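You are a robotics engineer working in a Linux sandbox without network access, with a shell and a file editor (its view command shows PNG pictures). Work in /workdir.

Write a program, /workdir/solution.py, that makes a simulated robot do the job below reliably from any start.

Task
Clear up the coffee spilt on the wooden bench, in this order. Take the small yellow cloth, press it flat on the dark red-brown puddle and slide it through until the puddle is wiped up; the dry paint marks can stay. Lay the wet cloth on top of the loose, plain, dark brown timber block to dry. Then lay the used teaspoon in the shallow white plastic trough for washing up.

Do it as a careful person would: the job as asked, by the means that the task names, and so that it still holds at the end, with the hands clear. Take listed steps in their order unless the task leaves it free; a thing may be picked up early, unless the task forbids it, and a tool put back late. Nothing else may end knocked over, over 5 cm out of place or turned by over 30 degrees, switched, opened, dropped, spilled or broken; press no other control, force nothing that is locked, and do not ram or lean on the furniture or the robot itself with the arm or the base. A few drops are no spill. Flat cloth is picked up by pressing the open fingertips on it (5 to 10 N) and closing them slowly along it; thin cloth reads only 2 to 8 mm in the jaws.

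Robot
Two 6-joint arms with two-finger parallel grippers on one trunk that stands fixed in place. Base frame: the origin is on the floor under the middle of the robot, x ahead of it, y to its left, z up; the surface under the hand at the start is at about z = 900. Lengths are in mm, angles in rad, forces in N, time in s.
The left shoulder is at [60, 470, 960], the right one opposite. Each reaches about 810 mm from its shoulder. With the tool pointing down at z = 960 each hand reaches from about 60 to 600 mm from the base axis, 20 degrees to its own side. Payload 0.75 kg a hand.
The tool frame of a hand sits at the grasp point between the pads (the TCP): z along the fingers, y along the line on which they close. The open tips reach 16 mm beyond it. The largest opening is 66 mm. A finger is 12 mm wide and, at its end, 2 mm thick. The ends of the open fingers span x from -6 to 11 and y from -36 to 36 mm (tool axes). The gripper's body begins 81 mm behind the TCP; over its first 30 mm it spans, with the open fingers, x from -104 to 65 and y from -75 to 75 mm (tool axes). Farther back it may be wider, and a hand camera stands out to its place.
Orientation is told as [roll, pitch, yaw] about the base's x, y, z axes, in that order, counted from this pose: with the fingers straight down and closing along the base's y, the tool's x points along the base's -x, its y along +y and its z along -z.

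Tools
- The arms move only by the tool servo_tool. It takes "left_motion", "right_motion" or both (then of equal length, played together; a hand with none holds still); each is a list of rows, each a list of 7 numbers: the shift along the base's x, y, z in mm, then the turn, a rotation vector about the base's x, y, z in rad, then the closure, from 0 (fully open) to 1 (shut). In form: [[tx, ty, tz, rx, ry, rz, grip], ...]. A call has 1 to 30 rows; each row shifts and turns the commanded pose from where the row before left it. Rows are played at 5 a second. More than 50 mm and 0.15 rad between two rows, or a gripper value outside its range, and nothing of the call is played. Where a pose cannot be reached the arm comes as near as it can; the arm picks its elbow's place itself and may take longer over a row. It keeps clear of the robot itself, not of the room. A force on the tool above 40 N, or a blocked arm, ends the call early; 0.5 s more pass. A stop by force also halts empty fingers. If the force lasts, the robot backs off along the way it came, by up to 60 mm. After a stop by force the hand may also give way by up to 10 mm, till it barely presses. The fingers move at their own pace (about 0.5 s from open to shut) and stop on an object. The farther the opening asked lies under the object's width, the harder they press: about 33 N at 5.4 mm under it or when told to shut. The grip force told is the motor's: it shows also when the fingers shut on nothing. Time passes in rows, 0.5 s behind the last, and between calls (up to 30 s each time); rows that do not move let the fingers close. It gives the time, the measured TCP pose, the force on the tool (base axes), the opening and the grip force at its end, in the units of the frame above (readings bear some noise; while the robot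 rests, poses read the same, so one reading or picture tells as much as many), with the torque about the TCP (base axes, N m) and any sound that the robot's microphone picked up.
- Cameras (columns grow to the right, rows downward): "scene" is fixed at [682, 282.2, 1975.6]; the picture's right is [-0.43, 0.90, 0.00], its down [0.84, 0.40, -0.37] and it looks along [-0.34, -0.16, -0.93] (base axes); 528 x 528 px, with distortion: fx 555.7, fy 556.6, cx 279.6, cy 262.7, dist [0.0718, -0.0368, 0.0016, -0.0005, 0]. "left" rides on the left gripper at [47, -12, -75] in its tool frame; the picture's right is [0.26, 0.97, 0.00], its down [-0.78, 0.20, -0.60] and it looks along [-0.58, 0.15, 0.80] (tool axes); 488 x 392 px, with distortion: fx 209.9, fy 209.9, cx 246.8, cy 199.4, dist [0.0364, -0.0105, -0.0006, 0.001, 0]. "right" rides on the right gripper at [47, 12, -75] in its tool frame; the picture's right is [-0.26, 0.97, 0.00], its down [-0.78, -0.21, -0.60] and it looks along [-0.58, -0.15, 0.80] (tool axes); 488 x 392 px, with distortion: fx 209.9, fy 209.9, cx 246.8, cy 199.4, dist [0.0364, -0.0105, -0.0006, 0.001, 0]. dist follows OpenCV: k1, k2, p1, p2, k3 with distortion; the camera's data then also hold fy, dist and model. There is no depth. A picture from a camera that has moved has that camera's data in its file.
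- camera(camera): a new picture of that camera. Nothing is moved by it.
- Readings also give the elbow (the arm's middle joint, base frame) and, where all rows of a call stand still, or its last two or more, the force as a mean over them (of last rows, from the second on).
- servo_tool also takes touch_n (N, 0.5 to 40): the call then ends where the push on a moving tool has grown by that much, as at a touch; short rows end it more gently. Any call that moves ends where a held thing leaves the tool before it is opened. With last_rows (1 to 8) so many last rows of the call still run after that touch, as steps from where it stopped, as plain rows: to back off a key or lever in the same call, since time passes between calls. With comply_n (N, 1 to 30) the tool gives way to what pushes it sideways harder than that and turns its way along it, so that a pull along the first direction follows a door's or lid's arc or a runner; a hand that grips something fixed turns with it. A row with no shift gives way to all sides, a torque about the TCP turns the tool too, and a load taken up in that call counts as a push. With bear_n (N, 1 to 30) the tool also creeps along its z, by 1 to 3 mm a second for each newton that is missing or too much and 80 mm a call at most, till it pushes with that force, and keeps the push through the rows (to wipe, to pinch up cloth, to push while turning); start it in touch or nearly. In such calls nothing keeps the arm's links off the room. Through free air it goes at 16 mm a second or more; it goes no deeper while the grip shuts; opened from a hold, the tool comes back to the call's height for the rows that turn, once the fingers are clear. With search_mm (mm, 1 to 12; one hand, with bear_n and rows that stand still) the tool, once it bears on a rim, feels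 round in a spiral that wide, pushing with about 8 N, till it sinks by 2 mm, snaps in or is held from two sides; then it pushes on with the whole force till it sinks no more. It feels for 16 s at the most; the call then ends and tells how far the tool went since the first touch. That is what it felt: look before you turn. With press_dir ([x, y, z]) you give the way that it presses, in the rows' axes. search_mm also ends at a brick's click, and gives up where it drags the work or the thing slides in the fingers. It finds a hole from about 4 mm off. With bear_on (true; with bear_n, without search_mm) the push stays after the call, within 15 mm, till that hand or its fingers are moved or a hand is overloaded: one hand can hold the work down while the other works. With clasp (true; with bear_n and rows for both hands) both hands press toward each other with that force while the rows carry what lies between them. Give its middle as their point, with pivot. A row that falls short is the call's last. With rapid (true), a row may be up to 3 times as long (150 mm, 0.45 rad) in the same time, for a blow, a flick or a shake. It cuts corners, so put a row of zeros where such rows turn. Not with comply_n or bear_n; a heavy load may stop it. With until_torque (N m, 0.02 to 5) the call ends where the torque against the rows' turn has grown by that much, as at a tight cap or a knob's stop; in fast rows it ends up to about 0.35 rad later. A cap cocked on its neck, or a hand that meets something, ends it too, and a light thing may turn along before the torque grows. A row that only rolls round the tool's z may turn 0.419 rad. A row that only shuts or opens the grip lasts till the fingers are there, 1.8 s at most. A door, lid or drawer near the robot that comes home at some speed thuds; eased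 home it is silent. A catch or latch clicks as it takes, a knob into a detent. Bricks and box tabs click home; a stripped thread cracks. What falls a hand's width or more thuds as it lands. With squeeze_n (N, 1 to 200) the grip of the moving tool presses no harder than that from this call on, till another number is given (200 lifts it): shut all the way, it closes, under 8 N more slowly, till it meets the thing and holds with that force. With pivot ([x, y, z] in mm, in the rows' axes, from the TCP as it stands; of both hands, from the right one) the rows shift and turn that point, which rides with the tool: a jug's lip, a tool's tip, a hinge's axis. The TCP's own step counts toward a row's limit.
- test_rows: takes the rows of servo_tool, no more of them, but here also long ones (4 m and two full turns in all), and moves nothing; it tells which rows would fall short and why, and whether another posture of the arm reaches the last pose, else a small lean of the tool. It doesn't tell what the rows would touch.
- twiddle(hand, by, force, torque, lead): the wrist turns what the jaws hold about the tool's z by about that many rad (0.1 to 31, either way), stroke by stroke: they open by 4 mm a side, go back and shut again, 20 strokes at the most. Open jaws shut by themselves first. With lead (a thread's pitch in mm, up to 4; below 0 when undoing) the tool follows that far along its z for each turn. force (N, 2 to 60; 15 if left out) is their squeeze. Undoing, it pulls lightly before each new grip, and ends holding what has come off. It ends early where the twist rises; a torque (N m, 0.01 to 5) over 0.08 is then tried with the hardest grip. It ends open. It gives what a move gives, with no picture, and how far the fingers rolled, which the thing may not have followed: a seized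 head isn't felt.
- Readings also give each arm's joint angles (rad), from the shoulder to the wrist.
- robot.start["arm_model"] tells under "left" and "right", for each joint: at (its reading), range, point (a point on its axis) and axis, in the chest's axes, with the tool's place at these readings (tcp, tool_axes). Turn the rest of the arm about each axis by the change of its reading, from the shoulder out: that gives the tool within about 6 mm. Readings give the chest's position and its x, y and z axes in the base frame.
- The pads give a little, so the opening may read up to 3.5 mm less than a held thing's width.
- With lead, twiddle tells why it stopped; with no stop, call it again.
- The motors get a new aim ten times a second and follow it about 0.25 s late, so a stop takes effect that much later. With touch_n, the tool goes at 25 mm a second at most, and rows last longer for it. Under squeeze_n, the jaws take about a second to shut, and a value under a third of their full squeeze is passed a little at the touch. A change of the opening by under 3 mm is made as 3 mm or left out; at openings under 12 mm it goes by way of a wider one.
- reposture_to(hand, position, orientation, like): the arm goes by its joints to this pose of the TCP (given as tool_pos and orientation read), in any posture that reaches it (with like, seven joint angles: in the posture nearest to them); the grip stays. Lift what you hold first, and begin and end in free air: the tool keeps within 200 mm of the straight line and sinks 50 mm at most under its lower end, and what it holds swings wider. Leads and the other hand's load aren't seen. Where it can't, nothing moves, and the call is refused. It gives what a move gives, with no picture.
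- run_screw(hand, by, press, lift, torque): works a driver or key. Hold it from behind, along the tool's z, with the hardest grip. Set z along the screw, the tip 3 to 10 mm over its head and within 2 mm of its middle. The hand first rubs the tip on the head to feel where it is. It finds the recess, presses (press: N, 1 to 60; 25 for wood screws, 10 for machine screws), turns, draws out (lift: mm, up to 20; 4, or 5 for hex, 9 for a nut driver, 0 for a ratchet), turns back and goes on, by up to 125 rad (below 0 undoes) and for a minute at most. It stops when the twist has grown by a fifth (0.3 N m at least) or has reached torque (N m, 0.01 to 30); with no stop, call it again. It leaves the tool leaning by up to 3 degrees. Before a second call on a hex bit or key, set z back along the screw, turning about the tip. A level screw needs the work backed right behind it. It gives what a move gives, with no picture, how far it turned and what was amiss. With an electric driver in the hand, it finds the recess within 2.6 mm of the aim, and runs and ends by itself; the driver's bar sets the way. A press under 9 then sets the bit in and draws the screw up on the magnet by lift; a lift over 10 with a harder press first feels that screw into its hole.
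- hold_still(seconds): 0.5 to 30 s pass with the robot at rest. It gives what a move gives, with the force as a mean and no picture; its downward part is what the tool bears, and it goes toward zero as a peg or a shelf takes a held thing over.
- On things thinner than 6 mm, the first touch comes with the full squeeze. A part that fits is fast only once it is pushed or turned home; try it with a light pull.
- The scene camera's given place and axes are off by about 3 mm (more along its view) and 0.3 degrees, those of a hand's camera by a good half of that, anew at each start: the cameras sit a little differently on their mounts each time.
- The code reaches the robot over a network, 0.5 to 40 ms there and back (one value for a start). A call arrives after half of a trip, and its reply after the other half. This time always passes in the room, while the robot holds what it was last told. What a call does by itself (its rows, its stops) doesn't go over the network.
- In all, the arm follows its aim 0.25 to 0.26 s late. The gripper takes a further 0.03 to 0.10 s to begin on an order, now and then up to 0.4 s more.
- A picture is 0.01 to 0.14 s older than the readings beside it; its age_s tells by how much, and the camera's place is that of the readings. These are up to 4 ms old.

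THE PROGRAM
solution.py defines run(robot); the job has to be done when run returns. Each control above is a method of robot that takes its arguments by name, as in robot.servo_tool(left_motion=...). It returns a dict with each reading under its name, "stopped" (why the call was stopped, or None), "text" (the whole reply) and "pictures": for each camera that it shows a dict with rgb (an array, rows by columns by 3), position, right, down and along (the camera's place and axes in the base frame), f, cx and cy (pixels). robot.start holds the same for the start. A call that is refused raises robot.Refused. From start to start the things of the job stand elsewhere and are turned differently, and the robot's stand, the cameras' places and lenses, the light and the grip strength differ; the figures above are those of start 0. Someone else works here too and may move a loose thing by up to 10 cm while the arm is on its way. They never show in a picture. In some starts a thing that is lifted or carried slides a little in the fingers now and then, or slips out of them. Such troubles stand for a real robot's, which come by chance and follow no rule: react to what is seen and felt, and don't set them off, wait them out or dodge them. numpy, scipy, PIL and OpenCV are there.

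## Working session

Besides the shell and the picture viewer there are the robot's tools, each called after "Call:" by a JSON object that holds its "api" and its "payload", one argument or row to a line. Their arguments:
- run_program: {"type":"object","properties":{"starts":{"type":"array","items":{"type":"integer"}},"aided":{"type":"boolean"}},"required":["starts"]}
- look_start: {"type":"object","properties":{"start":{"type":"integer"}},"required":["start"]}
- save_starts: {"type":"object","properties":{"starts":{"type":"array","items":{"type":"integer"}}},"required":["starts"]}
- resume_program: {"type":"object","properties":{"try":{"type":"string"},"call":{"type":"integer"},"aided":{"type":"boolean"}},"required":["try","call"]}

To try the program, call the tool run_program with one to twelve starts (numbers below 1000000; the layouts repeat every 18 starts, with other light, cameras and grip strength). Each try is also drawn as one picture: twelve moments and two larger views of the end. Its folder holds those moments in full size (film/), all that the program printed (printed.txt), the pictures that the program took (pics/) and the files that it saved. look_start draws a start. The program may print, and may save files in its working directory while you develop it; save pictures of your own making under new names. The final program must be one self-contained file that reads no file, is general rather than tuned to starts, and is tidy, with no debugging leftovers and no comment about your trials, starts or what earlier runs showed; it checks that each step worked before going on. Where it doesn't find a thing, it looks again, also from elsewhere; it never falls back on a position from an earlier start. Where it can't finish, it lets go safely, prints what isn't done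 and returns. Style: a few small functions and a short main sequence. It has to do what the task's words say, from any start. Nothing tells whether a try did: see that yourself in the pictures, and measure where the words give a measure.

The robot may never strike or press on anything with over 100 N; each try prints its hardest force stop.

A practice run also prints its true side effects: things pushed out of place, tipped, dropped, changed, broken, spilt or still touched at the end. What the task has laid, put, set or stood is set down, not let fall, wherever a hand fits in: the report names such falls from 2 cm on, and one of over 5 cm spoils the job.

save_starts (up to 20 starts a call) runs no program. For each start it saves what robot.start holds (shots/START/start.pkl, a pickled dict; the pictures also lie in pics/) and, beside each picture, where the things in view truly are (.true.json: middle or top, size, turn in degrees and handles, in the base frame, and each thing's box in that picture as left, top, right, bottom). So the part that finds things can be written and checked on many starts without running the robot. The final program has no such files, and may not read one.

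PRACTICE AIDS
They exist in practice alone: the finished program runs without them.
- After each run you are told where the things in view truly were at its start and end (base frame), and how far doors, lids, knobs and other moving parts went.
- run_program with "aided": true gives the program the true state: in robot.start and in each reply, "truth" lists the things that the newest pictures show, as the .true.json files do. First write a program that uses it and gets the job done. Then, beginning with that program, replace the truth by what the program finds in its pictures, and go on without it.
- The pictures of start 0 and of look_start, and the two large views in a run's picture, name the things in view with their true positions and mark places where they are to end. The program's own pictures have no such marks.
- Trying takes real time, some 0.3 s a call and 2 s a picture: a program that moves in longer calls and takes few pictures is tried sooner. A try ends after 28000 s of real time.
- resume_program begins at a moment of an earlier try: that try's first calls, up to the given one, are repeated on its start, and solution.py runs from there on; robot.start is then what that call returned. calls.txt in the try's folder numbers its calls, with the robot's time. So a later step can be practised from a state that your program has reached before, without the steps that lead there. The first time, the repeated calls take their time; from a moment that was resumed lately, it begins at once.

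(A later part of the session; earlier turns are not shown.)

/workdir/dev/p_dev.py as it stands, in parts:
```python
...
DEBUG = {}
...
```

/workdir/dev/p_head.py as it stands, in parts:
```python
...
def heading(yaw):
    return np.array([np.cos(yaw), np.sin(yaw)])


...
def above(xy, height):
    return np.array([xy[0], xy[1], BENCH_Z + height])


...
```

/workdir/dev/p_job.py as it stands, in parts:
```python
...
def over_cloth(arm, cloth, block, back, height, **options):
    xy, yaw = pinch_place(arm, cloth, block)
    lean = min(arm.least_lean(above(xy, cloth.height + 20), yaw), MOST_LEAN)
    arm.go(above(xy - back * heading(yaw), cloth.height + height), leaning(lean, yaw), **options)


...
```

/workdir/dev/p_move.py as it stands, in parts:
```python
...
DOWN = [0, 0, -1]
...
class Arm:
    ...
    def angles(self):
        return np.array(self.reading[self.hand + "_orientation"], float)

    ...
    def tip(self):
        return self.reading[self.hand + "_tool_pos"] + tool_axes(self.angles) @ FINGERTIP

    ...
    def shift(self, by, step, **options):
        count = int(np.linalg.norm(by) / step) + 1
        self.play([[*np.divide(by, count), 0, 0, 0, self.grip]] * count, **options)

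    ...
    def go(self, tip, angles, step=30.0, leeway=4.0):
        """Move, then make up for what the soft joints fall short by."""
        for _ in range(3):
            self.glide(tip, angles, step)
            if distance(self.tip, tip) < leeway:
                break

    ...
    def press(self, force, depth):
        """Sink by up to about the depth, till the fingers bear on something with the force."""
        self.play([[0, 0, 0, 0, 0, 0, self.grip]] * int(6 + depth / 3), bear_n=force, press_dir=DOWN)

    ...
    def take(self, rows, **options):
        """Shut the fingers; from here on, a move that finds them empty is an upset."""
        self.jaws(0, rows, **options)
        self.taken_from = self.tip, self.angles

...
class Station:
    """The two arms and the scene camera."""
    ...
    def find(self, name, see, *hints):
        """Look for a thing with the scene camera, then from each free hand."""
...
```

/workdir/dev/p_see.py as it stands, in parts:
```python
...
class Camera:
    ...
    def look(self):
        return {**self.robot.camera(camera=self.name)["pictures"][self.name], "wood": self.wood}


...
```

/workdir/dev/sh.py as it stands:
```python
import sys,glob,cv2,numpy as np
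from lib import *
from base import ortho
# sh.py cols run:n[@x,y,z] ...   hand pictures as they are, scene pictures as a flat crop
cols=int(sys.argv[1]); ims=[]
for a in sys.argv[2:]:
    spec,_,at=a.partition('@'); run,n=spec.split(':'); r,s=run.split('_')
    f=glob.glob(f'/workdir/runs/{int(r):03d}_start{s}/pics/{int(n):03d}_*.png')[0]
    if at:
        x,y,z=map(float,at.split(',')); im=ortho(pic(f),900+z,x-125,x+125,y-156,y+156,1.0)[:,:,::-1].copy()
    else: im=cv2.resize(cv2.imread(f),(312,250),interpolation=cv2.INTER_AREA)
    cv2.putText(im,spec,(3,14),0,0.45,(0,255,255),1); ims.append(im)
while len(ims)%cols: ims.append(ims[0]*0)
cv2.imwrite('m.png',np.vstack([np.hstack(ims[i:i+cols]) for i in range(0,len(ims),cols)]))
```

```bash
cd /workdir/dev; python3 sh.py 5 12_1:11 12_1:16 12_1:67 12_1:64@280,340,45 12_1:78@280,340,45 12_1:84 12_1:93 12_1:107@280,340,45 12_1:113 12_1:187@280,340,45 $(for s in 2 5 8; do f=$(ls ../runs/012_start$s/pics/*left.png | sed -n 2p); echo 12_$s:$(basename $f | cut -c1-3); done) 12_2:$(basename $(ls ../runs/012_start2/pics/*scene.png | tail -1) | cut -c1-3)@350,460,45 12_8:$(basename $(ls ../runs/012_start8/pics/*scene.png | tail -1) | cut -c1-3)@290,285,45; grep -h "squeeze_n=200\|TRUE cloth" ../runs/012_start{2,5,8}/log.txt | cut -c1-120
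```

```text
      TRUE cloth [721, 172, 902] 907.0 0.28 spread 5 low 901
12 l t25 12 d [0 0 0] -> [693 194 905] [  0 -40 -47] F [-6  2  9] w 3.5 g 25.4 bear_n=6 squeeze_n=200 
      TRUE cloth [346, 709, 1042] 1090.0 0.13 spread 43 low 1004
      TRUE cloth [346, 710, 1042] 1090.0 0.13 spread 42 low 1005
      TRUE cloth [347, 493, 1013] 1063.0 0.13 spread 40 low 976
      TRUE cloth [356, 453, 954] 972.0 0.17 spread 33 low 945
      TRUE cloth [721, 122, 902] 907.0 0.28 spread 5 low 901
12 l t35 12 d [0 0 0] -> [703 147 905] [  1 -48 -45] F [9 0 9] w 4.4 g 9.4 bear_n=6 squeeze_n=200 
      TRUE cloth [349, 707, 1045] 1098.0 0.12 spread 22 low 1017
      TRUE cloth [349, 709, 1045] 1098.0 0.12 spread 22 low 1017
      TRUE cloth [433, 366, 1016] 1070.0 0.12 spread 24 low 988
      TRUE cloth [469, 348, 954] 972.0 0.18 spread 56 low 942
      TRUE cloth [721, 121, 902] 907.0 0.28 spread 5 low 901
12 l t29 12 d [0 0 0] -> [695 146 906] [  1 -45 -46] F [-20   8   7] w 3.3 g 32.7 bear_n=9 squeeze_n=200 
      TRUE cloth [344, 707, 1041] 1085.0 0.14 spread 31 low 1001
      TRUE cloth [345, 708, 1041] 1085.0 0.14 spread 31 low 1001
      TRUE cloth [271, 288, 1015] 1060.0 0.14 spread 31 low 975
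      TRUE cloth [298, 272, 955] 971.0 0.19 spread 36 low 945
```

View /workdir/dev/m.png

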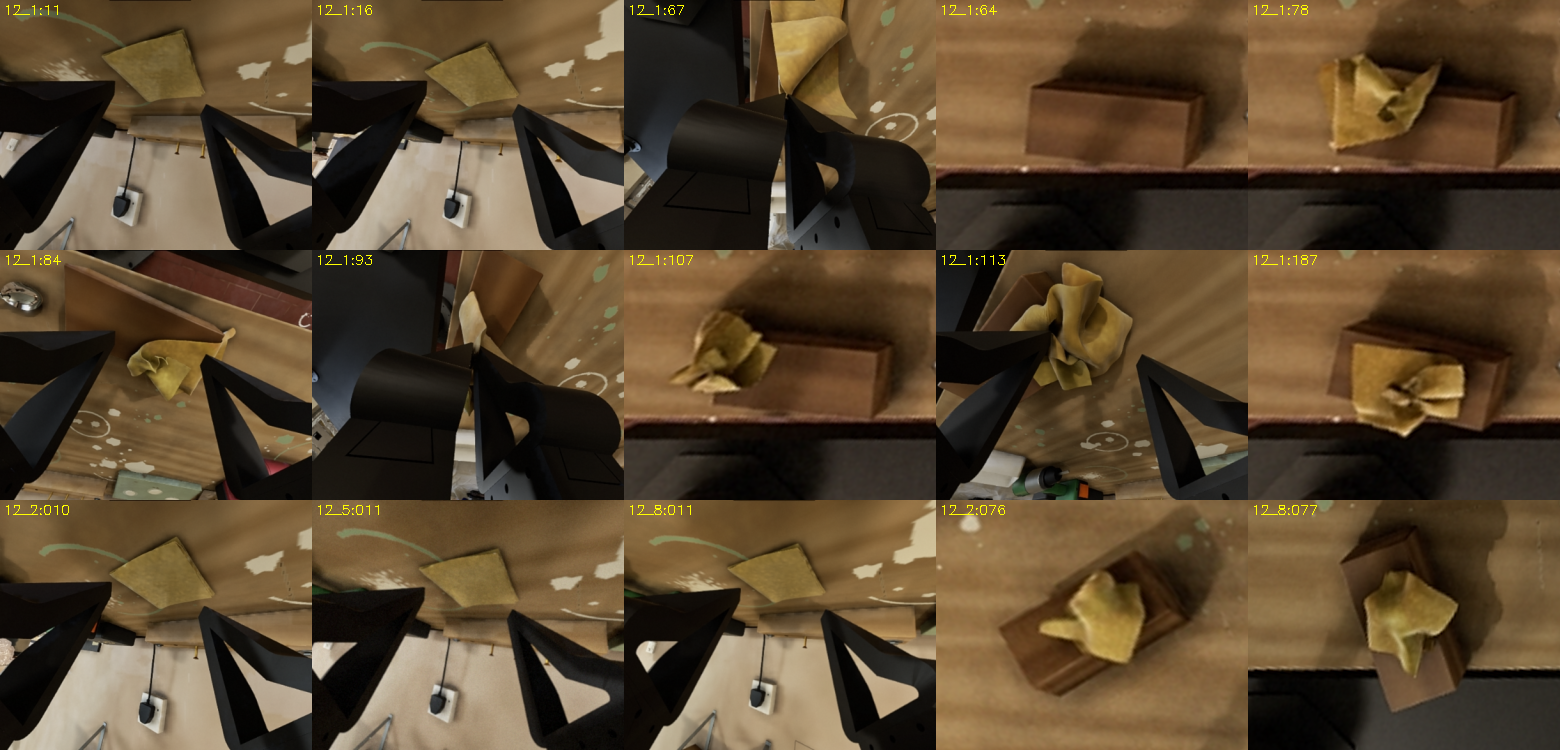

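```bash
cd /workdir/dev; cat > e7.py <<'E'

def run(robot):
    station = Station(robot); arm = station.left; DEBUG['span'] = 60
    cloth = station.find("cloth", see_cloth, None)
    over_cloth(arm, cloth, None, 30, 95, leeway=20)
    over_cloth(arm, cloth, None, 15, 50, leeway=8)
    arm.look()
    over_cloth(arm, cloth, None, 15, 20, step=12)
    arm.press(6, 20); arm.look()
    for k in range(2):
        arm.shift([*(17 * heading(arm.angles[2])), 0], step=4, bear_n=6, press_dir=DOWN); arm.look()
    arm.take(12, bear_n=6, press_dir=DOWN, squeeze_n=200); arm.look()
    arm.shift([*(-15 * heading(arm.angles[2])), 50], step=10)
    arm.go(above(arm.tip[:2] - 45 * heading(arm.angles[2]), 100), arm.angles, leeway=20); arm.look()
E
cat p_head.py p_see.py p_move.py p_job.py e7.py p_dev.py > ../solution.py
```

```text
(no output)
```

Call:
{"api": "run_program", "payload": {
  "starts": [1,4,9],
  "aided": true
}}

```text
start 1: the program ran to its end; ended at 33 s after 18 calls; force stops 0; side effects: tack cloth is still touched; tack cloth was laid on the spill, not wiped over it; picture: runs/013_start1/film.png
truly, at the start (base frame, mm): tack cloth middle [721.0, 171.0, 902.0], its own corners [[766.0, 214.0, 901.0], [762.0, 215.0, 902.0], [762.0, 213.0, 903.0], [765.0, 211.0, 904.0]], 28% lying open; dark timber offcut middle [273.0, 330.0, 922.0], turned -95.0 degrees; teaspoon middle [292.0, 136.0, 907.0], turned 105.0 degrees; paste trough top [366.0, -94.0, 904.0], turned -165.0 degrees; paste trough middle [366.0, -94.0, 925.0], turned -165.0 degrees; green cordless driver chuck middle [540.0, 24.0, 932.0], turned to 0.0 degrees (shut 0.0, open 360.0); green cordless driver middle [604.0, -78.0, 932.0], turned 90.0 degrees; green cordless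 driver trigger middle [595.0, -70.0, 932.0], slid to -0.0 (shut 0.0, open 9.0)
truly, at the end (base frame, mm): tack cloth middle [689.0, 211.0, 971.0], its own corners [[691.0, 257.0, 932.0], [711.0, 257.0, 960.0], [713.0, 255.0, 961.0], [714.0, 254.0, 965.0]], 14% lying open; dark timber offcut middle [273.0, 330.0, 922.0], turned -95.0 degrees; teaspoon middle [292.0, 136.0, 907.0], turned 105.0 degrees; paste trough top [366.0, -94.0, 904.0], turned -165.0 degrees; left brass screw middle [870.0, 250.0, 956.0], slid to 0.0 (shut 0.0, open 25.0); second brass screw middle [870.0, 200.0, 956.0], slid to 0.0 (shut 0.0, open 25.0); third brass screw middle [870.0, 150.0, 956.0], slid to 0.0 (shut 0.0, open 25.0); green cordless driver chuck middle [540.0, 24.0, 932.0], turned to 0.0 degrees (shut 0.0, open 360.0); battery release latch middle [724.0, -24.0, 932.0], turned to -0.0 degrees (shut 0.0, open 13.0); filled door panel middle [840.0, 485.0, 909.0], turned -90.0 degrees; green cordless driver trigger middle [595.0, -70.0, 932.0], slid to -0.0 (shut 0.0, open 9.0); tool battery middle [726.0, -85.0, 932.0], turned 90.0 degrees; green cordless driver middle [604.0, -78.0, 932.0], turned 90.0 degrees; battery charger plug middle [960.0, -30.0, 1134.0], turned -90.0 degrees; battery charger cord middle [950.0, -72.0, 963.0]; work glove middle [669.0, -881.0, 938.0]
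truly, parts that move: green cordless driver chuck turns from 0 (shut) to 360 (open) degrees: 0 at the start, 0 to 0 on the way, 0 at the end; green cordless driver trigger slides from 0 (shut) to 9 (open) mm: -0 at the start, -0 to -0 on the way, -0 at the end; cordless heat gun trigger slides from 0 (shut) to 9 (open) mm: -0 at the start, -0 to -0 on the way, -0 at the end; left brass screw slides from 0 (shut) to 25 (open) mm: 0 at the start, 0 to 0 on the way, 0 at the end; second brass screw slides from 0 (shut) to 25 (open) mm: 0 at the start, 0 to 0 on the way, 0 at the end; third brass screw slides from 0 (shut) to 25 (open) mm: 0 at the start, 0 to 0 on the way, 0 at the end; battery release latch turns from 0 (shut) to 13 (open) degrees: -0 at the start, -0 to -0 on the way, -0 at the end

start 4: the program ran to its end; ended at 30 s after 18 calls; force stops 0; side effects: tack cloth is still touched; tack cloth was laid on the spill, not wiped over it; picture: runs/013_start4/film.png
truly, at the start (base frame, mm): tack cloth middle [721.0, 122.0, 902.0], its own corners [[766.0, 164.0, 901.0], [762.0, 166.0, 902.0], [762.0, 163.0, 903.0], [765.0, 162.0, 904.0]], 28% lying open; dark timber offcut middle [343.0, 436.0, 922.0], turned -64.0 degrees; teaspoon middle [275.0, 180.0, 907.0], turned 54.0 degrees; paste trough top [316.0, -146.0, 904.0], turned 178.0 degrees; cordless heat gun middle [579.0, 730.0, 932.0], turned 90.0 degrees; paste trough middle [316.0, -146.0, 925.0], turned 178.0 degrees
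truly, at the end (base frame, mm): tack cloth middle [671.0, 155.0, 976.0], its own corners [[678.0, 168.0, 913.0], [675.0, 175.0, 920.0], [675.0, 180.0, 930.0], [675.0, 172.0, 935.0]], 11% lying open; dark timber offcut middle [343.0, 436.0, 922.0], turned -64.0 degrees; teaspoon middle [275.0, 180.0, 907.0], turned 54.0 degrees; paste trough top [316.0, -146.0, 904.0], turned 178.0 degrees; second brass screw middle [870.0, 150.0, 956.0], slid to 0.0 (shut 0.0, open 25.0); left brass screw middle [870.0, 200.0, 956.0], slid to 0.0 (shut 0.0, open 25.0); green cordless driver chuck middle [540.0, -25.0, 932.0], turned to 0.0 degrees (shut 0.0, open 360.0); battery release latch middle [724.0, -74.0, 932.0], turned to -0.0 degrees (shut 0.0, open 13.0); green cordless driver trigger middle [595.0, -120.0, 932.0], slid to -0.0 (shut 0.0, open 9.0); green cordless driver middle [604.0, -128.0, 932.0], turned 90.0 degrees; tool battery middle [726.0, -135.0, 932.0], turned 90.0 degrees; filled door panel middle [840.0, 435.0, 909.0], turned -90.0 degrees; battery charger plug middle [960.0, -80.0, 1134.0], turned -90.0 degrees; battery charger cord middle [950.0, -122.0, 963.0]; battery charger middle [850.0, -220.0, 925.0], turned -90.0 degrees; work glove middle [680.0, -874.0, 923.0]
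truly, parts that move: left brass screw slides from 0 (shut) to 25 (open) mm: 0 at the start, 0 to 0 on the way, 0 at the end; green cordless driver chuck turns from 0 (shut) to 360 (open) degrees: 0 at the start, 0 to 0 on the way, 0 at the end; battery release latch turns from 0 (shut) to 13 (open) degrees: -0 at the start, -0 to -0 on the way, -0 at the end; green cordless driver trigger slides from 0 (shut) to 9 (open) mm: -0 at the start, -0 to -0 on the way, -0 at the end; third brass screw slides from 0 (shut) to 25 (open) mm: 0 at the start, 0 to 0 on the way, 0 at the end; second brass screw slides from 0 (shut) to 25 (open) mm: 0 at the start, 0 to 0 on the way, 0 at the end

start 9: the program crashed; ended at 22 s after 12 calls; force stops 1, the hardest at 40 N; side effects: none; picture: runs/013_start9/film.png
truly, at the start (base frame, mm): tack cloth middle [721.0, 172.0, 902.0], its own corners [[766.0, 214.0, 901.0], [762.0, 216.0, 902.0], [762.0, 213.0, 903.0], [765.0, 212.0, 904.0]], 28% lying open; dark timber offcut middle [391.0, 347.0, 922.0], turned -179.0 degrees; teaspoon middle [274.0, 81.0, 907.0], turned 17.0 degrees; paste trough top [354.0, -137.0, 904.0], turned 177.0 degrees; paste trough middle [354.0, -137.0, 925.0], turned 177.0 degrees; green cordless driver chuck middle [540.0, 25.0, 932.0], turned to 0.0 degrees (shut 0.0, open 360.0); green cordless driver middle [604.0, -78.0, 932.0], turned 90.0 degrees; green cordless driver trigger middle [595.0, -70.0, 932.0], slid to -0.0 (shut 0.0, open 9.0)
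truly, at the end (base frame, mm): tack cloth middle [721.0, 172.0, 902.0], its own corners [[766.0, 214.0, 901.0], [762.0, 216.0, 902.0], [762.0, 213.0, 903.0], [765.0, 212.0, 904.0]], 28% lying open; dark timber offcut middle [391.0, 347.0, 922.0], turned -179.0 degrees; teaspoon middle [274.0, 81.0, 907.0], turned 17.0 degrees; paste trough top [354.0, -137.0, 904.0], turned 177.0 degrees; second brass screw middle [870.0, 200.0, 956.0], slid to 0.0 (shut 0.0, open 25.0); third brass screw middle [870.0, 150.0, 956.0], slid to 0.0 (shut 0.0, open 25.0); rusty screw middle [870.0, 100.0, 931.0], slid to 25.0 (shut 0.0, open 25.0); battery release latch middle [724.0, -24.0, 932.0], turned to -0.0 degrees (shut 0.0, open 13.0); green cordless driver chuck middle [540.0, 25.0, 932.0], turned to 0.0 degrees (shut 0.0, open 360.0); green cordless driver trigger middle [595.0, -70.0, 932.0], slid to -0.0 (shut 0.0, open 9.0); tool battery middle [726.0, -85.0, 932.0], turned 90.0 degrees; green cordless driver middle [604.0, -78.0, 932.0], turned 90.0 degrees; filled door panel middle [840.0, 485.0, 909.0], turned -90.0 degrees; battery charger cord middle [950.0, -72.0, 963.0]; battery charger middle [850.0, -170.0, 925.0], turned -90.0 degrees; battery charger plug middle [960.0, -30.0, 1134.0], turned -90.0 degrees
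truly, parts that move: green cordless driver chuck turns from 0 (shut) to 360 (open) degrees: 0 at the start, 0 to 0 on the way, 0 at the end; green cordless driver trigger slides from 0 (shut) to 9 (open) mm: -0 at the start, -0 to -0 on the way, -0 at the end; second brass screw slides from 0 (shut) to 25 (open) mm: 0 at the start, 0 to 0 on the way, 0 at the end; left brass screw slides from 0 (shut) to 25 (open) mm: 0 at the start, 0 to 0 on the way, 0 at the end; third brass screw slides from 0 (shut) to 25 (open) mm: 0 at the start, 0 to 0 on the way, 0 at the end; rusty screw slides from 0 (shut) to 25 (open) mm: 25 at the start, 25 to 25 on the way, 25 at the end; battery release latch turns from 0 (shut) to 13 (open) degrees: -0 at the start, -0 to -0 on the way, -0 at the end
Traceback (most recent call last):
  File "solution.py", line 775, in run
    try: _run(Spy(robot))
         ~~~~^^^^^^^^^^^^
  File "solution.py", line 714, in run
    arm.shift([*(17 * heading(arm.angles[2])), 0], step=4, bear_n=6, press_dir=DOWN); arm.look()
    ~~~~~~~~~^^^^^^^^^^^^^^^^^^^^^^^^^^^^^^^^^^^^^^^^^^^^^^^^^^^^^^^^^^^^^^^^^^^^^^^
  File "solution.py", line 353, in shift
    self.play([[*np.divide(by, count), 0, 0, 0, self.grip]] * count, **options)
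    ~~~~~~~~~^^^^^^^^^^^^^^^^^^^^^^^^^^^^^^^^^^^^^^^^^^^^^^^^^^^^^^^^^^^^^^^^^^
  File "solution.py", line 349, in play
    raise Upset(self.reading["stopped"])
<run_path>.Upset: stopped in row 4 (left hand): the force on the tool passed its limit at 40 N (the readings are from after the stop); the commanded pose is now the measured one
```

```bash
cd /workdir/dev; grep -h "bear_n\|TRUE cloth" ../runs/013_start*/log.txt | cut -c1-110;  python3 sh.py 5 $(for s in 1 4 9; do for f in $(ls ../runs/013_start$s/pics/*left.png | tail -5); do echo 13_$s:$(basename $f | cut -c1-3); done; done)
```

```text
      TRUE cloth [721, 171, 902] 907.0 0.28 spread 5 low 901
8 l t18 12 d [0 0 0] -> [695 206 897] [  0 -45 -54] F [12  0 12] w 65.4 g 0.1 bear_n=6 
10 l t20 5 d [ 10 -14   0] -> [708 201 897] [  1 -46 -53] F [-31  12   7] w 65.7 g 0.0 bear_n=6 
      TRUE cloth [727, 168, 902] 910.0 0.27 spread 5 low 901
12 l t21 5 d [ 10 -14   0] -> [720 192 897] [  1 -46 -53] F [-30  14   8] w 65.7 g 0.1 bear_n=6 
      TRUE cloth [740, 161, 902] 911.0 0.27 spread 5 low 901
14 l t30 12 d [0 0 0] -> [723 191 897] [  2 -47 -54] F [14  2 15] w 3.9 g 5.8 bear_n=6 squeeze_n=200 
      TRUE cloth [750, 165, 904] 920.0 0.23 spread 7 low 901
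      TRUE cloth [689, 211, 971] 1016.0 0.14 spread 39 low 933
      TRUE cloth [721, 122, 902] 907.0 0.28 spread 5 low 901
8 l t15 12 d [0 0 0] -> [680 158 910] [  0 -44 -45] F [-1  2 10] w 65.9 g 0.2 bear_n=6 
10 l t17 5 d [ 12 -12   0] -> [693 151 910] [  1 -44 -45] F [-25  13   8] w 65.9 g 0.1 bear_n=6 
12 l t18 5 d [ 12 -12   0] -> [707 140 910] [  1 -45 -45] F [-29  16   7] w 65.9 g 0.2 bear_n=6 
      TRUE cloth [723, 121, 902] 907.0 0.27 spread 5 low 901
14 l t27 12 d [0 0 0] -> [706 131 908] [  1 -45 -46] F [-4  2 11] w 4.3 g 4.3 bear_n=6 squeeze_n=200 
      TRUE cloth [725, 122, 905] 924.0 0.22 spread 9 low 901
      TRUE cloth [671, 155, 976] 1012.0 0.11 spread 22 low 913
      TRUE cloth [721, 172, 902] 907.0 0.28 spread 5 low 901
8 l t19 12 d [0 0 0] -> [671 206 904] [  0 -34 -39] F [1 0 9] w 65.9 g 0.1 bear_n=6 
10 l t21 5 d [ 13 -11   0] -> [686 201 904] [  1 -34 -38] F [-31  14   7] w 65.9 g 0.1 bear_n=6 
12 l t22 5 d [ 13 -11   0] -> [695 196 904] [  1 -35 -38] F [-10   2  -3] w 65.9 g 0.1 bear_n=6 STOP stopped i
    arm.shift([*(17 * heading(arm.angles[2])), 0], step=4, bear_n=6, press_dir=DOWN); arm.look()
```

View /workdir/dev/m.png

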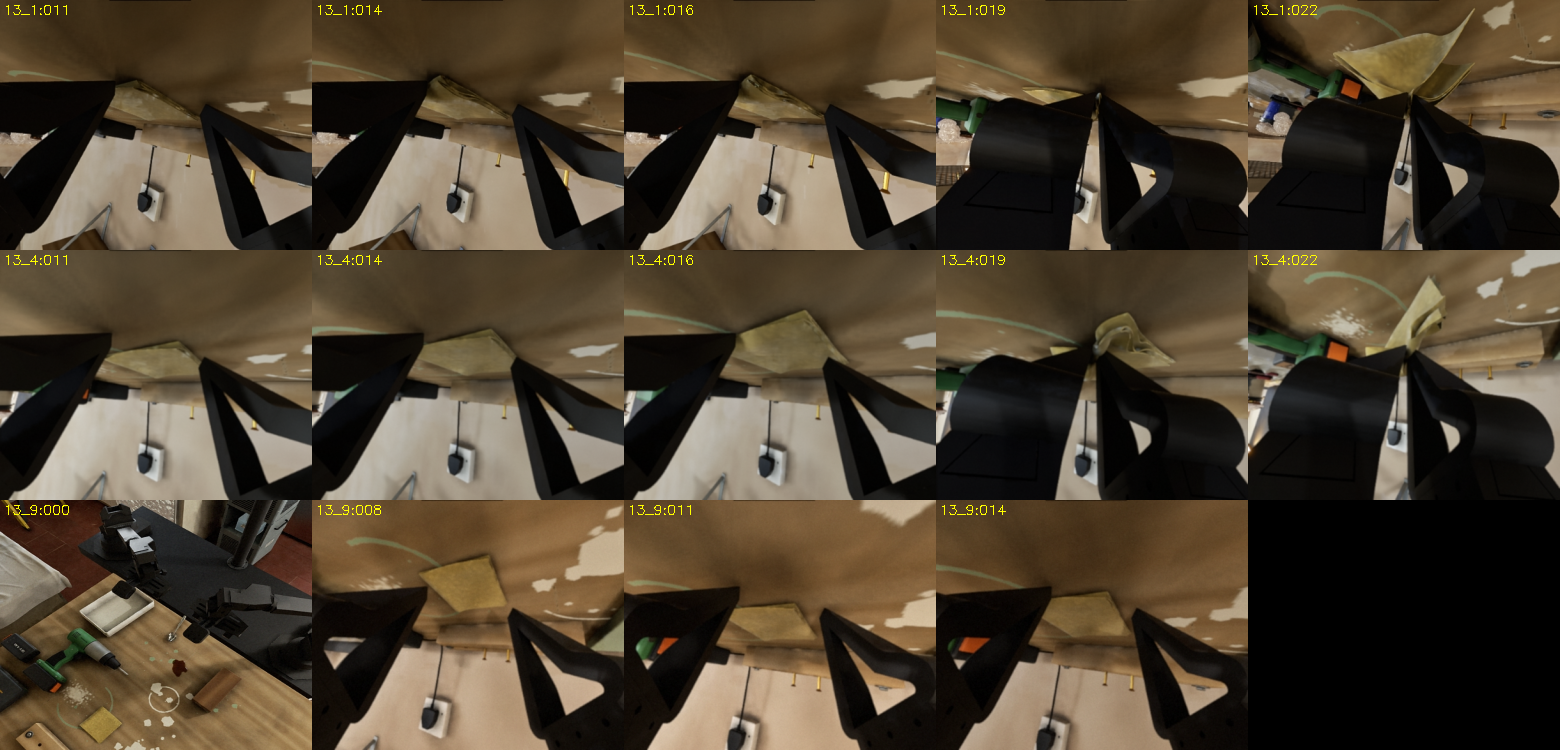

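```bash
cd /workdir/dev; cat mk.sh; cat p_head.py; cat p_see.py
```

```text
cd /workdir/dev; cat p_head.py p_see.py p_move.py p_job.py p_dev.py > ../solution.py; python3 -m py_compile ../solution.py && echo built
"""Wipe up the coffee with the cloth, lay the cloth on the block, lay the spoon in the trough.

Lengths are in mm and angles in rad, in the robot's base frame; heights count from the bench.
"""
from collections import namedtuple
from contextlib import suppress

import cv2
import numpy as np
from scipy.spatial.transform import Rotation

BENCH_Z = 900.0
BLOCK_SIZE = np.array([160.0, 70.0, 45.0])
TROUGH_SIZE = np.array([225.0, 150.0, 50.0])
SPOON_SIZE = np.array([140.0, 29.0, 14.0])

Thing = namedtuple("Thing", "xy yaw outline height", defaults=(None, 0.0))


class Upset(Exception):
    """This attempt at a step has gone wrong; another may work."""


class Stuck(Exception):
    """A step cannot be finished."""


def heading(yaw):
    return np.array([np.cos(yaw), np.sin(yaw)])


def wrap(angle, period=2 * np.pi):
    return (angle + period / 2) % period - period / 2


def distance(a, b):
    return np.linalg.norm(np.subtract(a, b), axis=-1)


def above(xy, height):
    return np.array([xy[0], xy[1], BENCH_Z + height])


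def own_axes(thing, xy):
    """Where xy lies along and across a thing, from its middle."""
    return (xy - thing.xy) @ np.array([heading(thing.yaw), heading(thing.yaw + np.pi / 2)]).T


def within(thing, size, xy):
    return (abs(own_axes(thing, xy)) <= size[:2] / 2).all(-1)


def clearance(line, length, points):
    """How far a stretch of a line stays from the nearest of the points."""
    along, across = own_axes(line, points).T
    return np.hypot(np.maximum(abs(along) - length / 2, 0), across).min(initial=1000)


# ---------------------------------------------------------------- seeing

PIXEL = 2.0
GRID = np.mgrid[140:880:PIXEL, -480:800:PIXEL].transpose(1, 2, 0)
OFFSETS = np.mgrid[-150:151:PIXEL, -150:151:PIXEL].transpose(1, 2, 0)


def project(picture, points):
    """Pixels at which a camera sees the points; -1 for those far outside its view."""
    axes = np.array([picture["right"], picture["down"], picture["along"]])
    local = (points - np.asarray(picture["position"])) @ axes.T
    x, y = (local[..., i] / np.maximum(local[..., 2], 1.0) for i in (0, 1))
    k1, k2, p1, p2, k3 = picture.get("dist", np.zeros(5))
    r2 = x * x + y * y
    gain = 1 + r2 * (k1 + r2 * (k2 + r2 * k3))
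    u = (x * gain + 2 * p1 * x * y + p2 * (r2 + 2 * x * x)) * picture["f"] + picture["cx"]
    v = (y * gain + 2 * p2 * x * y + p1 * (r2 + 2 * y * y)) * picture.get("fy", picture["f"]) + picture["cy"]
    return np.where((r2 < 2.5)[..., None], np.stack([u, v], -1), -1).astype(np.float32)


def lay_flat(picture, height):
    """Log brightness, saturation and hue on a level plane over the bench; black where not well in view."""
    pixels = project(picture, np.dstack([GRID, np.full(GRID.shape[:2], BENCH_Z + height)]))
    *foot, level = picture["position"]
    pixels[distance(GRID, foot) > 4 * (level - BENCH_Z - height)] = -1
    smooth = cv2.GaussianBlur(picture["rgb"].astype(np.float32), (0, 0), 0.6)
    r, g, b = np.log(cv2.remap(smooth, pixels, None, cv2.INTER_LINEAR) + 4).transpose(2, 0, 1)
    return np.dstack([g, 0.47 * (r - g) + 0.88 * (g - b), 0.88 * (r - g) - 0.47 * (g - b)])


def wood_colour(colours, guess, leeway):
    alike = (abs(colours - guess) < leeway).all(-1)
    return np.median(colours[alike], axis=0) if area(alike) > 10000 else np.array(guess)


def ramp(values, none, full):
    return np.clip((values - none) / (full - none), 0, 1).astype(np.float32)


def disc(diameter):
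    size = int(diameter / PIXEL) | 1
    return cv2.getStructuringElement(cv2.MORPH_ELLIPSE, (size, size))


def morph(values, operation, diameter):
    return cv2.morphologyEx(values.astype(np.float32), operation, disc(diameter))


def grown(mask, by):
    return morph(mask, cv2.MORPH_DILATE, 2 * by) > 0


def area(mask):
    return mask.sum() * PIXEL ** 2


def patches(mask, least):
    """The connected patches of a mask that have the least area, the largest first."""
    _, labels, stats, _ = cv2.connectedComponentsWithStats(mask.astype(np.uint8))
    areas = stats[1:, cv2.CC_STAT_AREA] * PIXEL ** 2
    return [labels == i + 1 for i in np.argsort(-areas) if areas[i] >= least]


class Camera:
    def __init__(self, robot, name):
        self.robot, self.name = robot, name
        self.wood = wood_colour(lay_flat(robot.start["pictures"][name], 0), (4.6, 0.5, 0), (0.9, 0.25, 0.12))

    def look(self):
        return {**self.robot.camera(camera=self.name)["pictures"][self.name], "wood": self.wood}


class View:
    """A picture laid flat, with its colours told against the bench's own wood.

    That takes out light and colour cast: light is brighter than the wood, rich is more
    saturated, and red is a hue towards red, away from yellow.
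    """

    def __init__(self, picture, height=0.0):
        colours = lay_flat(picture, height)
        self.seen = colours[..., 0] > np.log(4.1)
        colours -= wood_colour(colours, picture["wood"], (0.7, 0.1, 0.05))
        self.light, self.rich, self.red = colours.transpose(2, 0, 1)
        self.wood = (self.light > -1.1) & (abs(self.rich - 0.13) < 0.25) & (abs(self.red) < 0.07)
        self.yellow = ((self.light > -1.1) & (self.rich > -0.06) & (self.red > -0.3)
                       & (self.red < -0.06 * np.maximum(1, 0.8 - self.light)))
        self.coffee = (self.light < -0.7) & (self.rich > 0.2) & (self.red > 0.18)
        self.hidden = self.yellow | (self.rich < -0.2) & (self.light + 3 * self.rich < -1.25)


def cover(likeness, shape):
    """The mean likeness under a shape, for each place of the shape."""
    return cv2.filter2D(likeness.astype(np.float32), -1, shape / shape.sum(), borderType=cv2.BORDER_CONSTANT)


def best_pose(rate, least, turn):
    """The pose that rates highest, if that is over the least; rate gives a map of scores and a footprint."""
    best = None
    for yaw in np.arange(0, turn, np.radians(4)):
        score, footprint = rate(yaw, *own_axes(Thing(0, yaw), OFFSETS).transpose(2, 0, 1))
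        cell = np.unravel_index(score.argmax(), score.shape)
        if score[cell] > least:
            best, least = Thing(GRID[cell], yaw, GRID[cell] + OFFSETS[footprint]), score[cell]
    DEBUG['score'] = least
    return best


def see_box(picture, size, colour, expected):
    """A box's footprint has its colour both at the level of its top and at that of its foot.

    Given an expected pose, the box may be partly hidden by the hand or the cloth, and that
    pose settles what the picture leaves open.
    """
    top, foot = View(picture, size[2]), View(picture)
    likeness = colour(top) * ~top.hidden * np.maximum(colour(foot), foot.hidden | (foot.light < -0.6))
    shown = ~grown(top.hidden, 5) if expected else top.seen

    def share(fit, shape):
        return cover(fit * shown, shape) / (cover(shown, shape) + 0.04 if expected else 1)

    def rate(yaw, along, across):
        footprint = (abs(along) <= size[0] / 2) & (abs(across) <= size[1] / 2)
        score = share(likeness, footprint) + share(1 - likeness, grown(footprint, 11) & ~footprint) - 1
        if expected:
            score -= distance(GRID, expected.xy) / 1000 + abs(wrap(yaw - expected.yaw, np.pi)) / 5
        return score, footprint

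    return best_pose(rate, DEBUG.get('least', 0.25 if expected else 0.5), np.pi)


def see_block(picture, expected=None):
    def brown(view):
        red = cv2.GaussianBlur(view.red, (0, 0), 1)
        return (ramp(red + np.clip(view.rich, 0, 0.25) / 6, 0.035, 0.08) * ramp(red, 0.3, 0.2)
                * ramp(view.rich, -0.25, -0.15) * ramp(view.light, -1.5, -1.1))

    return see_box(picture, BLOCK_SIZE, brown, expected)


def see_trough(picture, expected=None):
    def white(view):
        return ramp(view.rich + 2 * view.red, -0.06, -0.16) * ramp(view.red, -0.16, -0.11)

    return see_box(picture, TROUGH_SIZE, white, expected)


def spoon_pose(slim, mirror, ground, least):
    """Where a slim handle meets a mirroring bowl that has free ground round it."""
    def rate(_, along, across):
        bowl = np.hypot((along - 47) / 23, across / 14) <= 1
        handle = (abs(along + 24) <= 44) & (abs(across) <= 3.5)
        whole = bowl | handle
        contrasts = [np.maximum(cover(likeness, part) - cover(likeness, grown(part, 11) & ~whole), 0)
                     for likeness, part in ((slim, handle), (mirror, bowl))]
        free = ramp(cover(ground, grown(bowl, 16) & ~grown(whole, 5)), 0.3, 0.8)
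        return np.sqrt(contrasts[0] * contrasts[1]) * free, whole

    return best_pose(rate, DEBUG.get('least', least), 2 * np.pi)


def see_spoon(picture, not_at=()):
    """On the bench the spoon is grey; unlike a paint mark, its bowl mirrors dark things too."""
    view = View(picture, SPOON_SIZE[2] / 2)
    slim = morph(ramp(view.rich, 0.02, -0.2) * ramp(view.red, -0.2, -0.12), cv2.MORPH_TOPHAT, 40)
    for xy in not_at:
        slim[distance(GRID, xy) < 40] = 0
    dark = (ramp(morph(view.light, cv2.MORPH_BLACKHAT, 30), 0.15, 0.4)
            * ramp(view.rich, 0.0, -0.15) * ramp(view.light, 0.3, 0.0))
    return spoon_pose(slim, slim * morph(dark, cv2.MORPH_DILATE, 18), view.wood, 0.3)


def see_spoon_in(trough, picture):
    """In the trough the spoon is darker than the floor round it."""
    view = View(picture, SPOON_SIZE[2] * 0.75)
    floor = within(trough, TROUGH_SIZE, GRID)
    dark = ramp(morph(view.light, cv2.MORPH_BLACKHAT, 40), 0.05, 0.35) * floor
    return spoon_pose(dark, dark, floor, 0.2)


def see_cloth(picture, block=None):
    """The cloth, on the block if a good part of it covers the block's top, else on the bench."""
    for height in (BLOCK_SIZE[2], 0.0) if block else (0.0,):
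        yellow = View(picture, height + 6).yellow
        for patch in patches(morph(morph(yellow, cv2.MORPH_CLOSE, 6), cv2.MORPH_OPEN, 14), 1200)[:1]:
            outline = GRID[patch]
            if not height or within(block, BLOCK_SIZE, outline).mean() > 0.3:
                return Thing(outline.mean(0), 0.0, outline, height)


def see_puddle(picture):
    view = View(picture)
    for patch in patches(view.coffee, 300):
        if view.wood[grown(patch, 20) & ~grown(patch, 8)].mean() > 0.7:
            return Thing(GRID[patch].mean(0), 0.0, GRID[patch])


def see_smears(picture, puddle, things, least):
    """Coffee left near the puddle's place; a thin film shows only as small, dark, saturated spots."""
    view = View(picture)
    near = distance(GRID, puddle.xy) < 75
    near[near] = [distance(things, xy).min(initial=1000) > 20 for xy in GRID[near]]
    film = ((morph(view.light, cv2.MORPH_BLACKHAT, 30) > 0.3) & (morph(view.rich, cv2.MORPH_TOPHAT, 30) > 0.17)
            & (view.rich > np.median(view.rich[near]) + 0.1))
    wet = near & (view.coffee | film)
    DEBUG['score'] = area(wet)
    if area(wet) >= least:
        return Thing(GRID[wet].mean(0), 0.0, GRID[wet])
```

```bash
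cd /workdir/dev; cat p_move.py; cat p_dev.py
```

```text
# ---------------------------------------------------------------- moving

FINGERS_DOWN = np.diag([-1.0, 1.0, -1.0])
FINGERTIP = np.array([3.0, 0.0, 16.0])
WRIST = np.array([0.0, 0.0, -200.0])
WRIST_REACH = 586.0
MOST_LEAN = 0.85
OPENING = 66.0
EMPTY_WIDTH = 0.6
DOWN = [0, 0, -1]


def tool_axes(angles):
    return Rotation.from_euler("xyz", angles).as_matrix() @ FINGERS_DOWN


def leaning(lean, yaw):
    """Tool angles with the fingers pointing down and, by the lean, ahead along the yaw."""
    return np.array([0.0, -lean, yaw])


class Arm:
    """One arm. Its poses are told by the fingertips' place and the tool's roll, pitch and yaw."""

    def __init__(self, robot, hand):
        self.robot, self.hand, self.camera = robot, hand, Camera(robot, hand)
        self.reading = robot.start
        self.shoulder = np.add(robot.start["chest position"], robot.start["arm_model"][hand]["point"][1])
        self.side = np.sign(self.shoulder[1])
        self.grip = 0.0
        self.taken_from = None

    @property
    def angles(self):
        return np.array(self.reading[self.hand + "_orientation"], float)

    @property
    def tip(self):
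        return self.reading[self.hand + "_tool_pos"] + tool_axes(self.angles) @ FINGERTIP

    @property
    def height(self):
        return self.tip[2] - BENCH_Z

    @property
    def width(self):
        return self.reading[self.hand + "_width"]

    @property
    def holding(self):
        return self.taken_from is not None

    def outward(self, xy):
        return np.arctan2(xy[1] - self.shoulder[1], xy[0] - self.shoulder[0])

    def facing(self, xy, axis):
        """Of the two ways along an axis, the one that leads away from the shoulder."""
        return self.outward(xy) + wrap(axis - self.outward(xy), np.pi)

    def reaches(self, tip, angles):
        return distance(tip + tool_axes(angles) @ (WRIST - FINGERTIP), self.shoulder) <= WRIST_REACH

    def least_lean(self, tip, yaw):
        return next((lean for lean in np.arange(0, MOST_LEAN, 0.02) if self.reaches(tip, leaning(lean, yaw))), np.inf)

    def look(self):
        """A picture from the hand, without the part that shut fingers hide."""
        picture = self.camera.look()
        if self.holding:
            picture["rgb"] = picture["rgb"][:int(project(picture, self.tip)[1])]
        return picture

    def play(self, rows, **options):
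        rows = np.array(rows, float)
        for first in range(0, len(rows), 30):
            self.reading = self.robot.servo_tool(**{self.hand + "_motion": rows[first:first + 30].tolist()}, **options)
            if self.holding and self.width < EMPTY_WIDTH:
                self.taken_from = None
                raise Upset("the fingers are empty")
            if self.reading["stopped"]:
                raise Upset(self.reading["stopped"])

    def shift(self, by, step, **options):
        count = int(np.linalg.norm(by) / step) + 1
        self.play([[*np.divide(by, count), 0, 0, 0, self.grip]] * count, **options)

    def glide(self, tip, angles, step):
        """One straight move, turning the way that keeps the wrist inside its range."""
        first, last = self.angles, np.array(angles, float)
        for pose, place in ((first, self.tip), (last, tip)):
            pose[2] = self.outward(place) + wrap(pose[2] - self.outward(place))
        count = int(max(distance(tip, self.tip) / step, distance(first, last) / 0.12)) + 1
        axes = [tool_axes(between) for between in np.linspace(first, last, count + 1)]
        self.play([[*((tip - self.tip) / count - (new - old) @ FINGERTIP),
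                    *Rotation.from_matrix(new @ old.T).as_rotvec(), self.grip]
                   for old, new in zip(axes, axes[1:])])

    def go(self, tip, angles, step=30.0, leeway=4.0):
        """Move, then make up for what the soft joints fall short by."""
        for _ in range(3):
            self.glide(tip, angles, step)
            if distance(self.tip, tip) < leeway:
                break

    def rise(self, height):
        if self.height < height - 10:
            self.go(above(self.tip, height), self.angles, step=15, leeway=15)

    def park(self):
        """Out to the arm's own side, clear of the bench as the scene camera sees it."""
        yaw = self.side * 0.7
        place = above(self.shoulder[:2] + 350 * heading(yaw), 150 if self.holding else 220)
        if distance(self.tip, place) > 40:
            self.rise(110)
            self.go(place, leaning(0, yaw), leeway=30)

    def survey(self, turn):
        """A picture from high over the bench, looking inward by the turn."""
        yaw = -self.side * turn
        self.jaws(OPENING)
        self.go(above(self.shoulder[:2] + 350 * heading(yaw), 250), leaning(0, yaw), leeway=30)
        picture = self.look()
        self.park()
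        return picture

    def press(self, force, depth):
        """Sink by up to about the depth, till the fingers bear on something with the force."""
        self.play([[0, 0, 0, 0, 0, 0, self.grip]] * int(6 + depth / 3), bear_n=force, press_dir=DOWN)

    def jaws(self, opening, rows=1, **options):
        grips = np.linspace(self.grip, 1 - opening / OPENING, rows + 1)[1:]
        self.grip, self.taken_from = grips[-1], None
        self.play([[0, 0, 0, 0, 0, 0, grip] for grip in grips], **options)

    def take(self, rows, **options):
        """Shut the fingers; from here on, a move that finds them empty is an upset."""
        self.jaws(0, rows, **options)
        self.taken_from = self.tip, self.angles

    def let_go(self, opening):
        self.jaws(opening, rows=6)
        self.rise(self.height + 80)

    def put_back(self):
        if self.holding:
            tip, angles = self.taken_from
            self.rise(110)
            self.go(above(tip, 110), angles, leeway=20)
            self.go(tip + (0, 0, 25), angles, step=12)
            self.press(3, 25)
            self.let_go(30)


class Station:
    """The two arms and the scene camera."""

    def __init__(self, robot):
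        self.arms = self.left, self.right = Arm(robot, "left"), Arm(robot, "right")
        self.scene = Camera(robot, "scene")

    def overview(self):
        for arm in self.arms:
            arm.park()
        return self.scene.look()

    def pictures(self):
        yield self.overview()
        for arm in self.arms:
            for turn in () if arm.holding else (0.2, 0.9):
                yield arm.survey(turn)
        yield self.overview()

    def find(self, name, see, *hints):
        """Look for a thing with the scene camera, then from each free hand."""
        for picture in self.pictures():
            thing = see(picture, *hints)
            if thing:
                return thing
        raise Stuck(f"the {name} is nowhere to be seen")


# ---- dev harness
import builtins, json, traceback
DEBUG = {}
np.set_printoptions(precision=1, suppress=True, linewidth=200)
def log(*a):
    with open('log.txt', 'a') as f: builtins.print(*a, file=f)
class Spy:
    def __init__(s, robot):
        s.r = robot; s.start = robot.start; s.Refused = robot.Refused; s.n = 0; s.tag = ''; s.pics = []; s.last = {}
        s.note(robot.start)
    def note(s, r):
        for t in r.get('truth') or []:
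            if 'top' in t and t['name'] == 'paste trough': t = {'centre': t['top'], **t}
            if 'centre' in t and 'moves' not in t:
                n = {'tack cloth': 'cloth', 'dark timber offcut': 'block', 'teaspoon': 'spoon', 'paste trough': 'trough'}.get(t['name'])
                if not n: continue
                key = ([int(v) for v in t['centre']], t.get('yaw'), t.get('tilt'), t.get('top_z'), t.get('lies_open'))
                if n == 'trough': key = (key[0][:2], key[1])
                if s.last.get(n) != key:
                    s.last[n] = key
                    extra = ''
                    if n == 'cloth' and 'own_corners' in t: o = np.array(t['own_corners']); extra = 'spread %d low %d' % (np.linalg.norm(o[:, None] - o, axis=-1).max(), o[:, 2].min())
                    log('      TRUE', n, *[k for k in key if k is not None], extra)
    def camera(s, camera):
        r = s.r.camera(camera=camera); s.n += 1
        import sys
        f = sys._getframe(); names = []
        while f and len(names) < 6: names.append(f.f_code.co_name); f = f.f_back
        s.pics.append({'n': s.n, 'camera': camera, 'where': names[2:], 'tag': DEBUG.get('tag'), 'pos': list(map(float, r['pictures'][camera]['position'])), 'truth': r.get('truth'), 'last': dict(s.last)})
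        log(s.n, 'PIC', len(s.pics), camera, names[2:5]); s.note(r)
        json.dump(s.pics, open('pics.json', 'w'))
        return r
    def servo_tool(s, **k):
        r = s.r.servo_tool(**k); s.n += 1
        h = 'left' if 'left_motion' in k else 'right'; rows = np.array(k[h + '_motion'])
        tip = r[h + '_tool_pos'] + tool_axes(r[h + '_orientation']) @ FINGERTIP
        log(s.n, h[0], 't%.0f' % r['t'], len(rows), 'd', rows[:, :3].sum(0).round().astype(int), '->', tip.round().astype(int), np.degrees(r[h + '_orientation']).round().astype(int), 'F', np.round(r[h + '_wrist_force']).astype(int), 'w', r[h + '_width'], 'g', r[h + '_grasp_force'], *['%s=%s' % (a, b) for a, b in k.items() if 'motion' not in a and a != 'press_dir'], ('STOP ' + r['stopped']) if r['stopped'] else '')
        return r
    def hold_still(s, **k):
        s.n += 1; return s.r.hold_still(**k)
def _spy(f):
    def g(*a, **k):
        DEBUG.pop('score', None); t = f(*a, **k)
        log('   SAW', f.__name__, None if t is None else '%s %d° h%d a%d' % (t.xy.round(), np.degrees(t.yaw), t.height, 0 if t.outline is None else 4 * len(t.outline)), '%.2f' % DEBUG.pop('score', 0)); return t
    return g
for _n in 'see_block see_trough see_spoon see_spoon_in see_cloth see_puddle see_smears handover_place'.split(): globals()[_n] = _spy(globals()[_n])
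def _step(f):
    def g(*a, **k):
        log('== ' + f.__name__); return f(*a, **k)
    return g
for _n in 'take_cloth wipe lay_cloth take_spoon close_on_spoon lay_spoon'.split(): globals()[_n] = _step(globals()[_n])
Upset.__init__ = lambda s, *a: log('!! UPSET', *a)
Stuck.__init__ = lambda s, *a: log('!! STUCK', *a)
_run = run
def run(robot):
    v = int(robot.start['pictures']['scene']['f'] * 10) % 4
    DEBUG['span'], DEBUG['pinch'] = [(74, 6), (60, 6), (74, 9), (60, 9)][v]; log('== VARIANT', DEBUG)
    try: _run(Spy(robot))
    except Exception: log(traceback.format_exc()); raise
```

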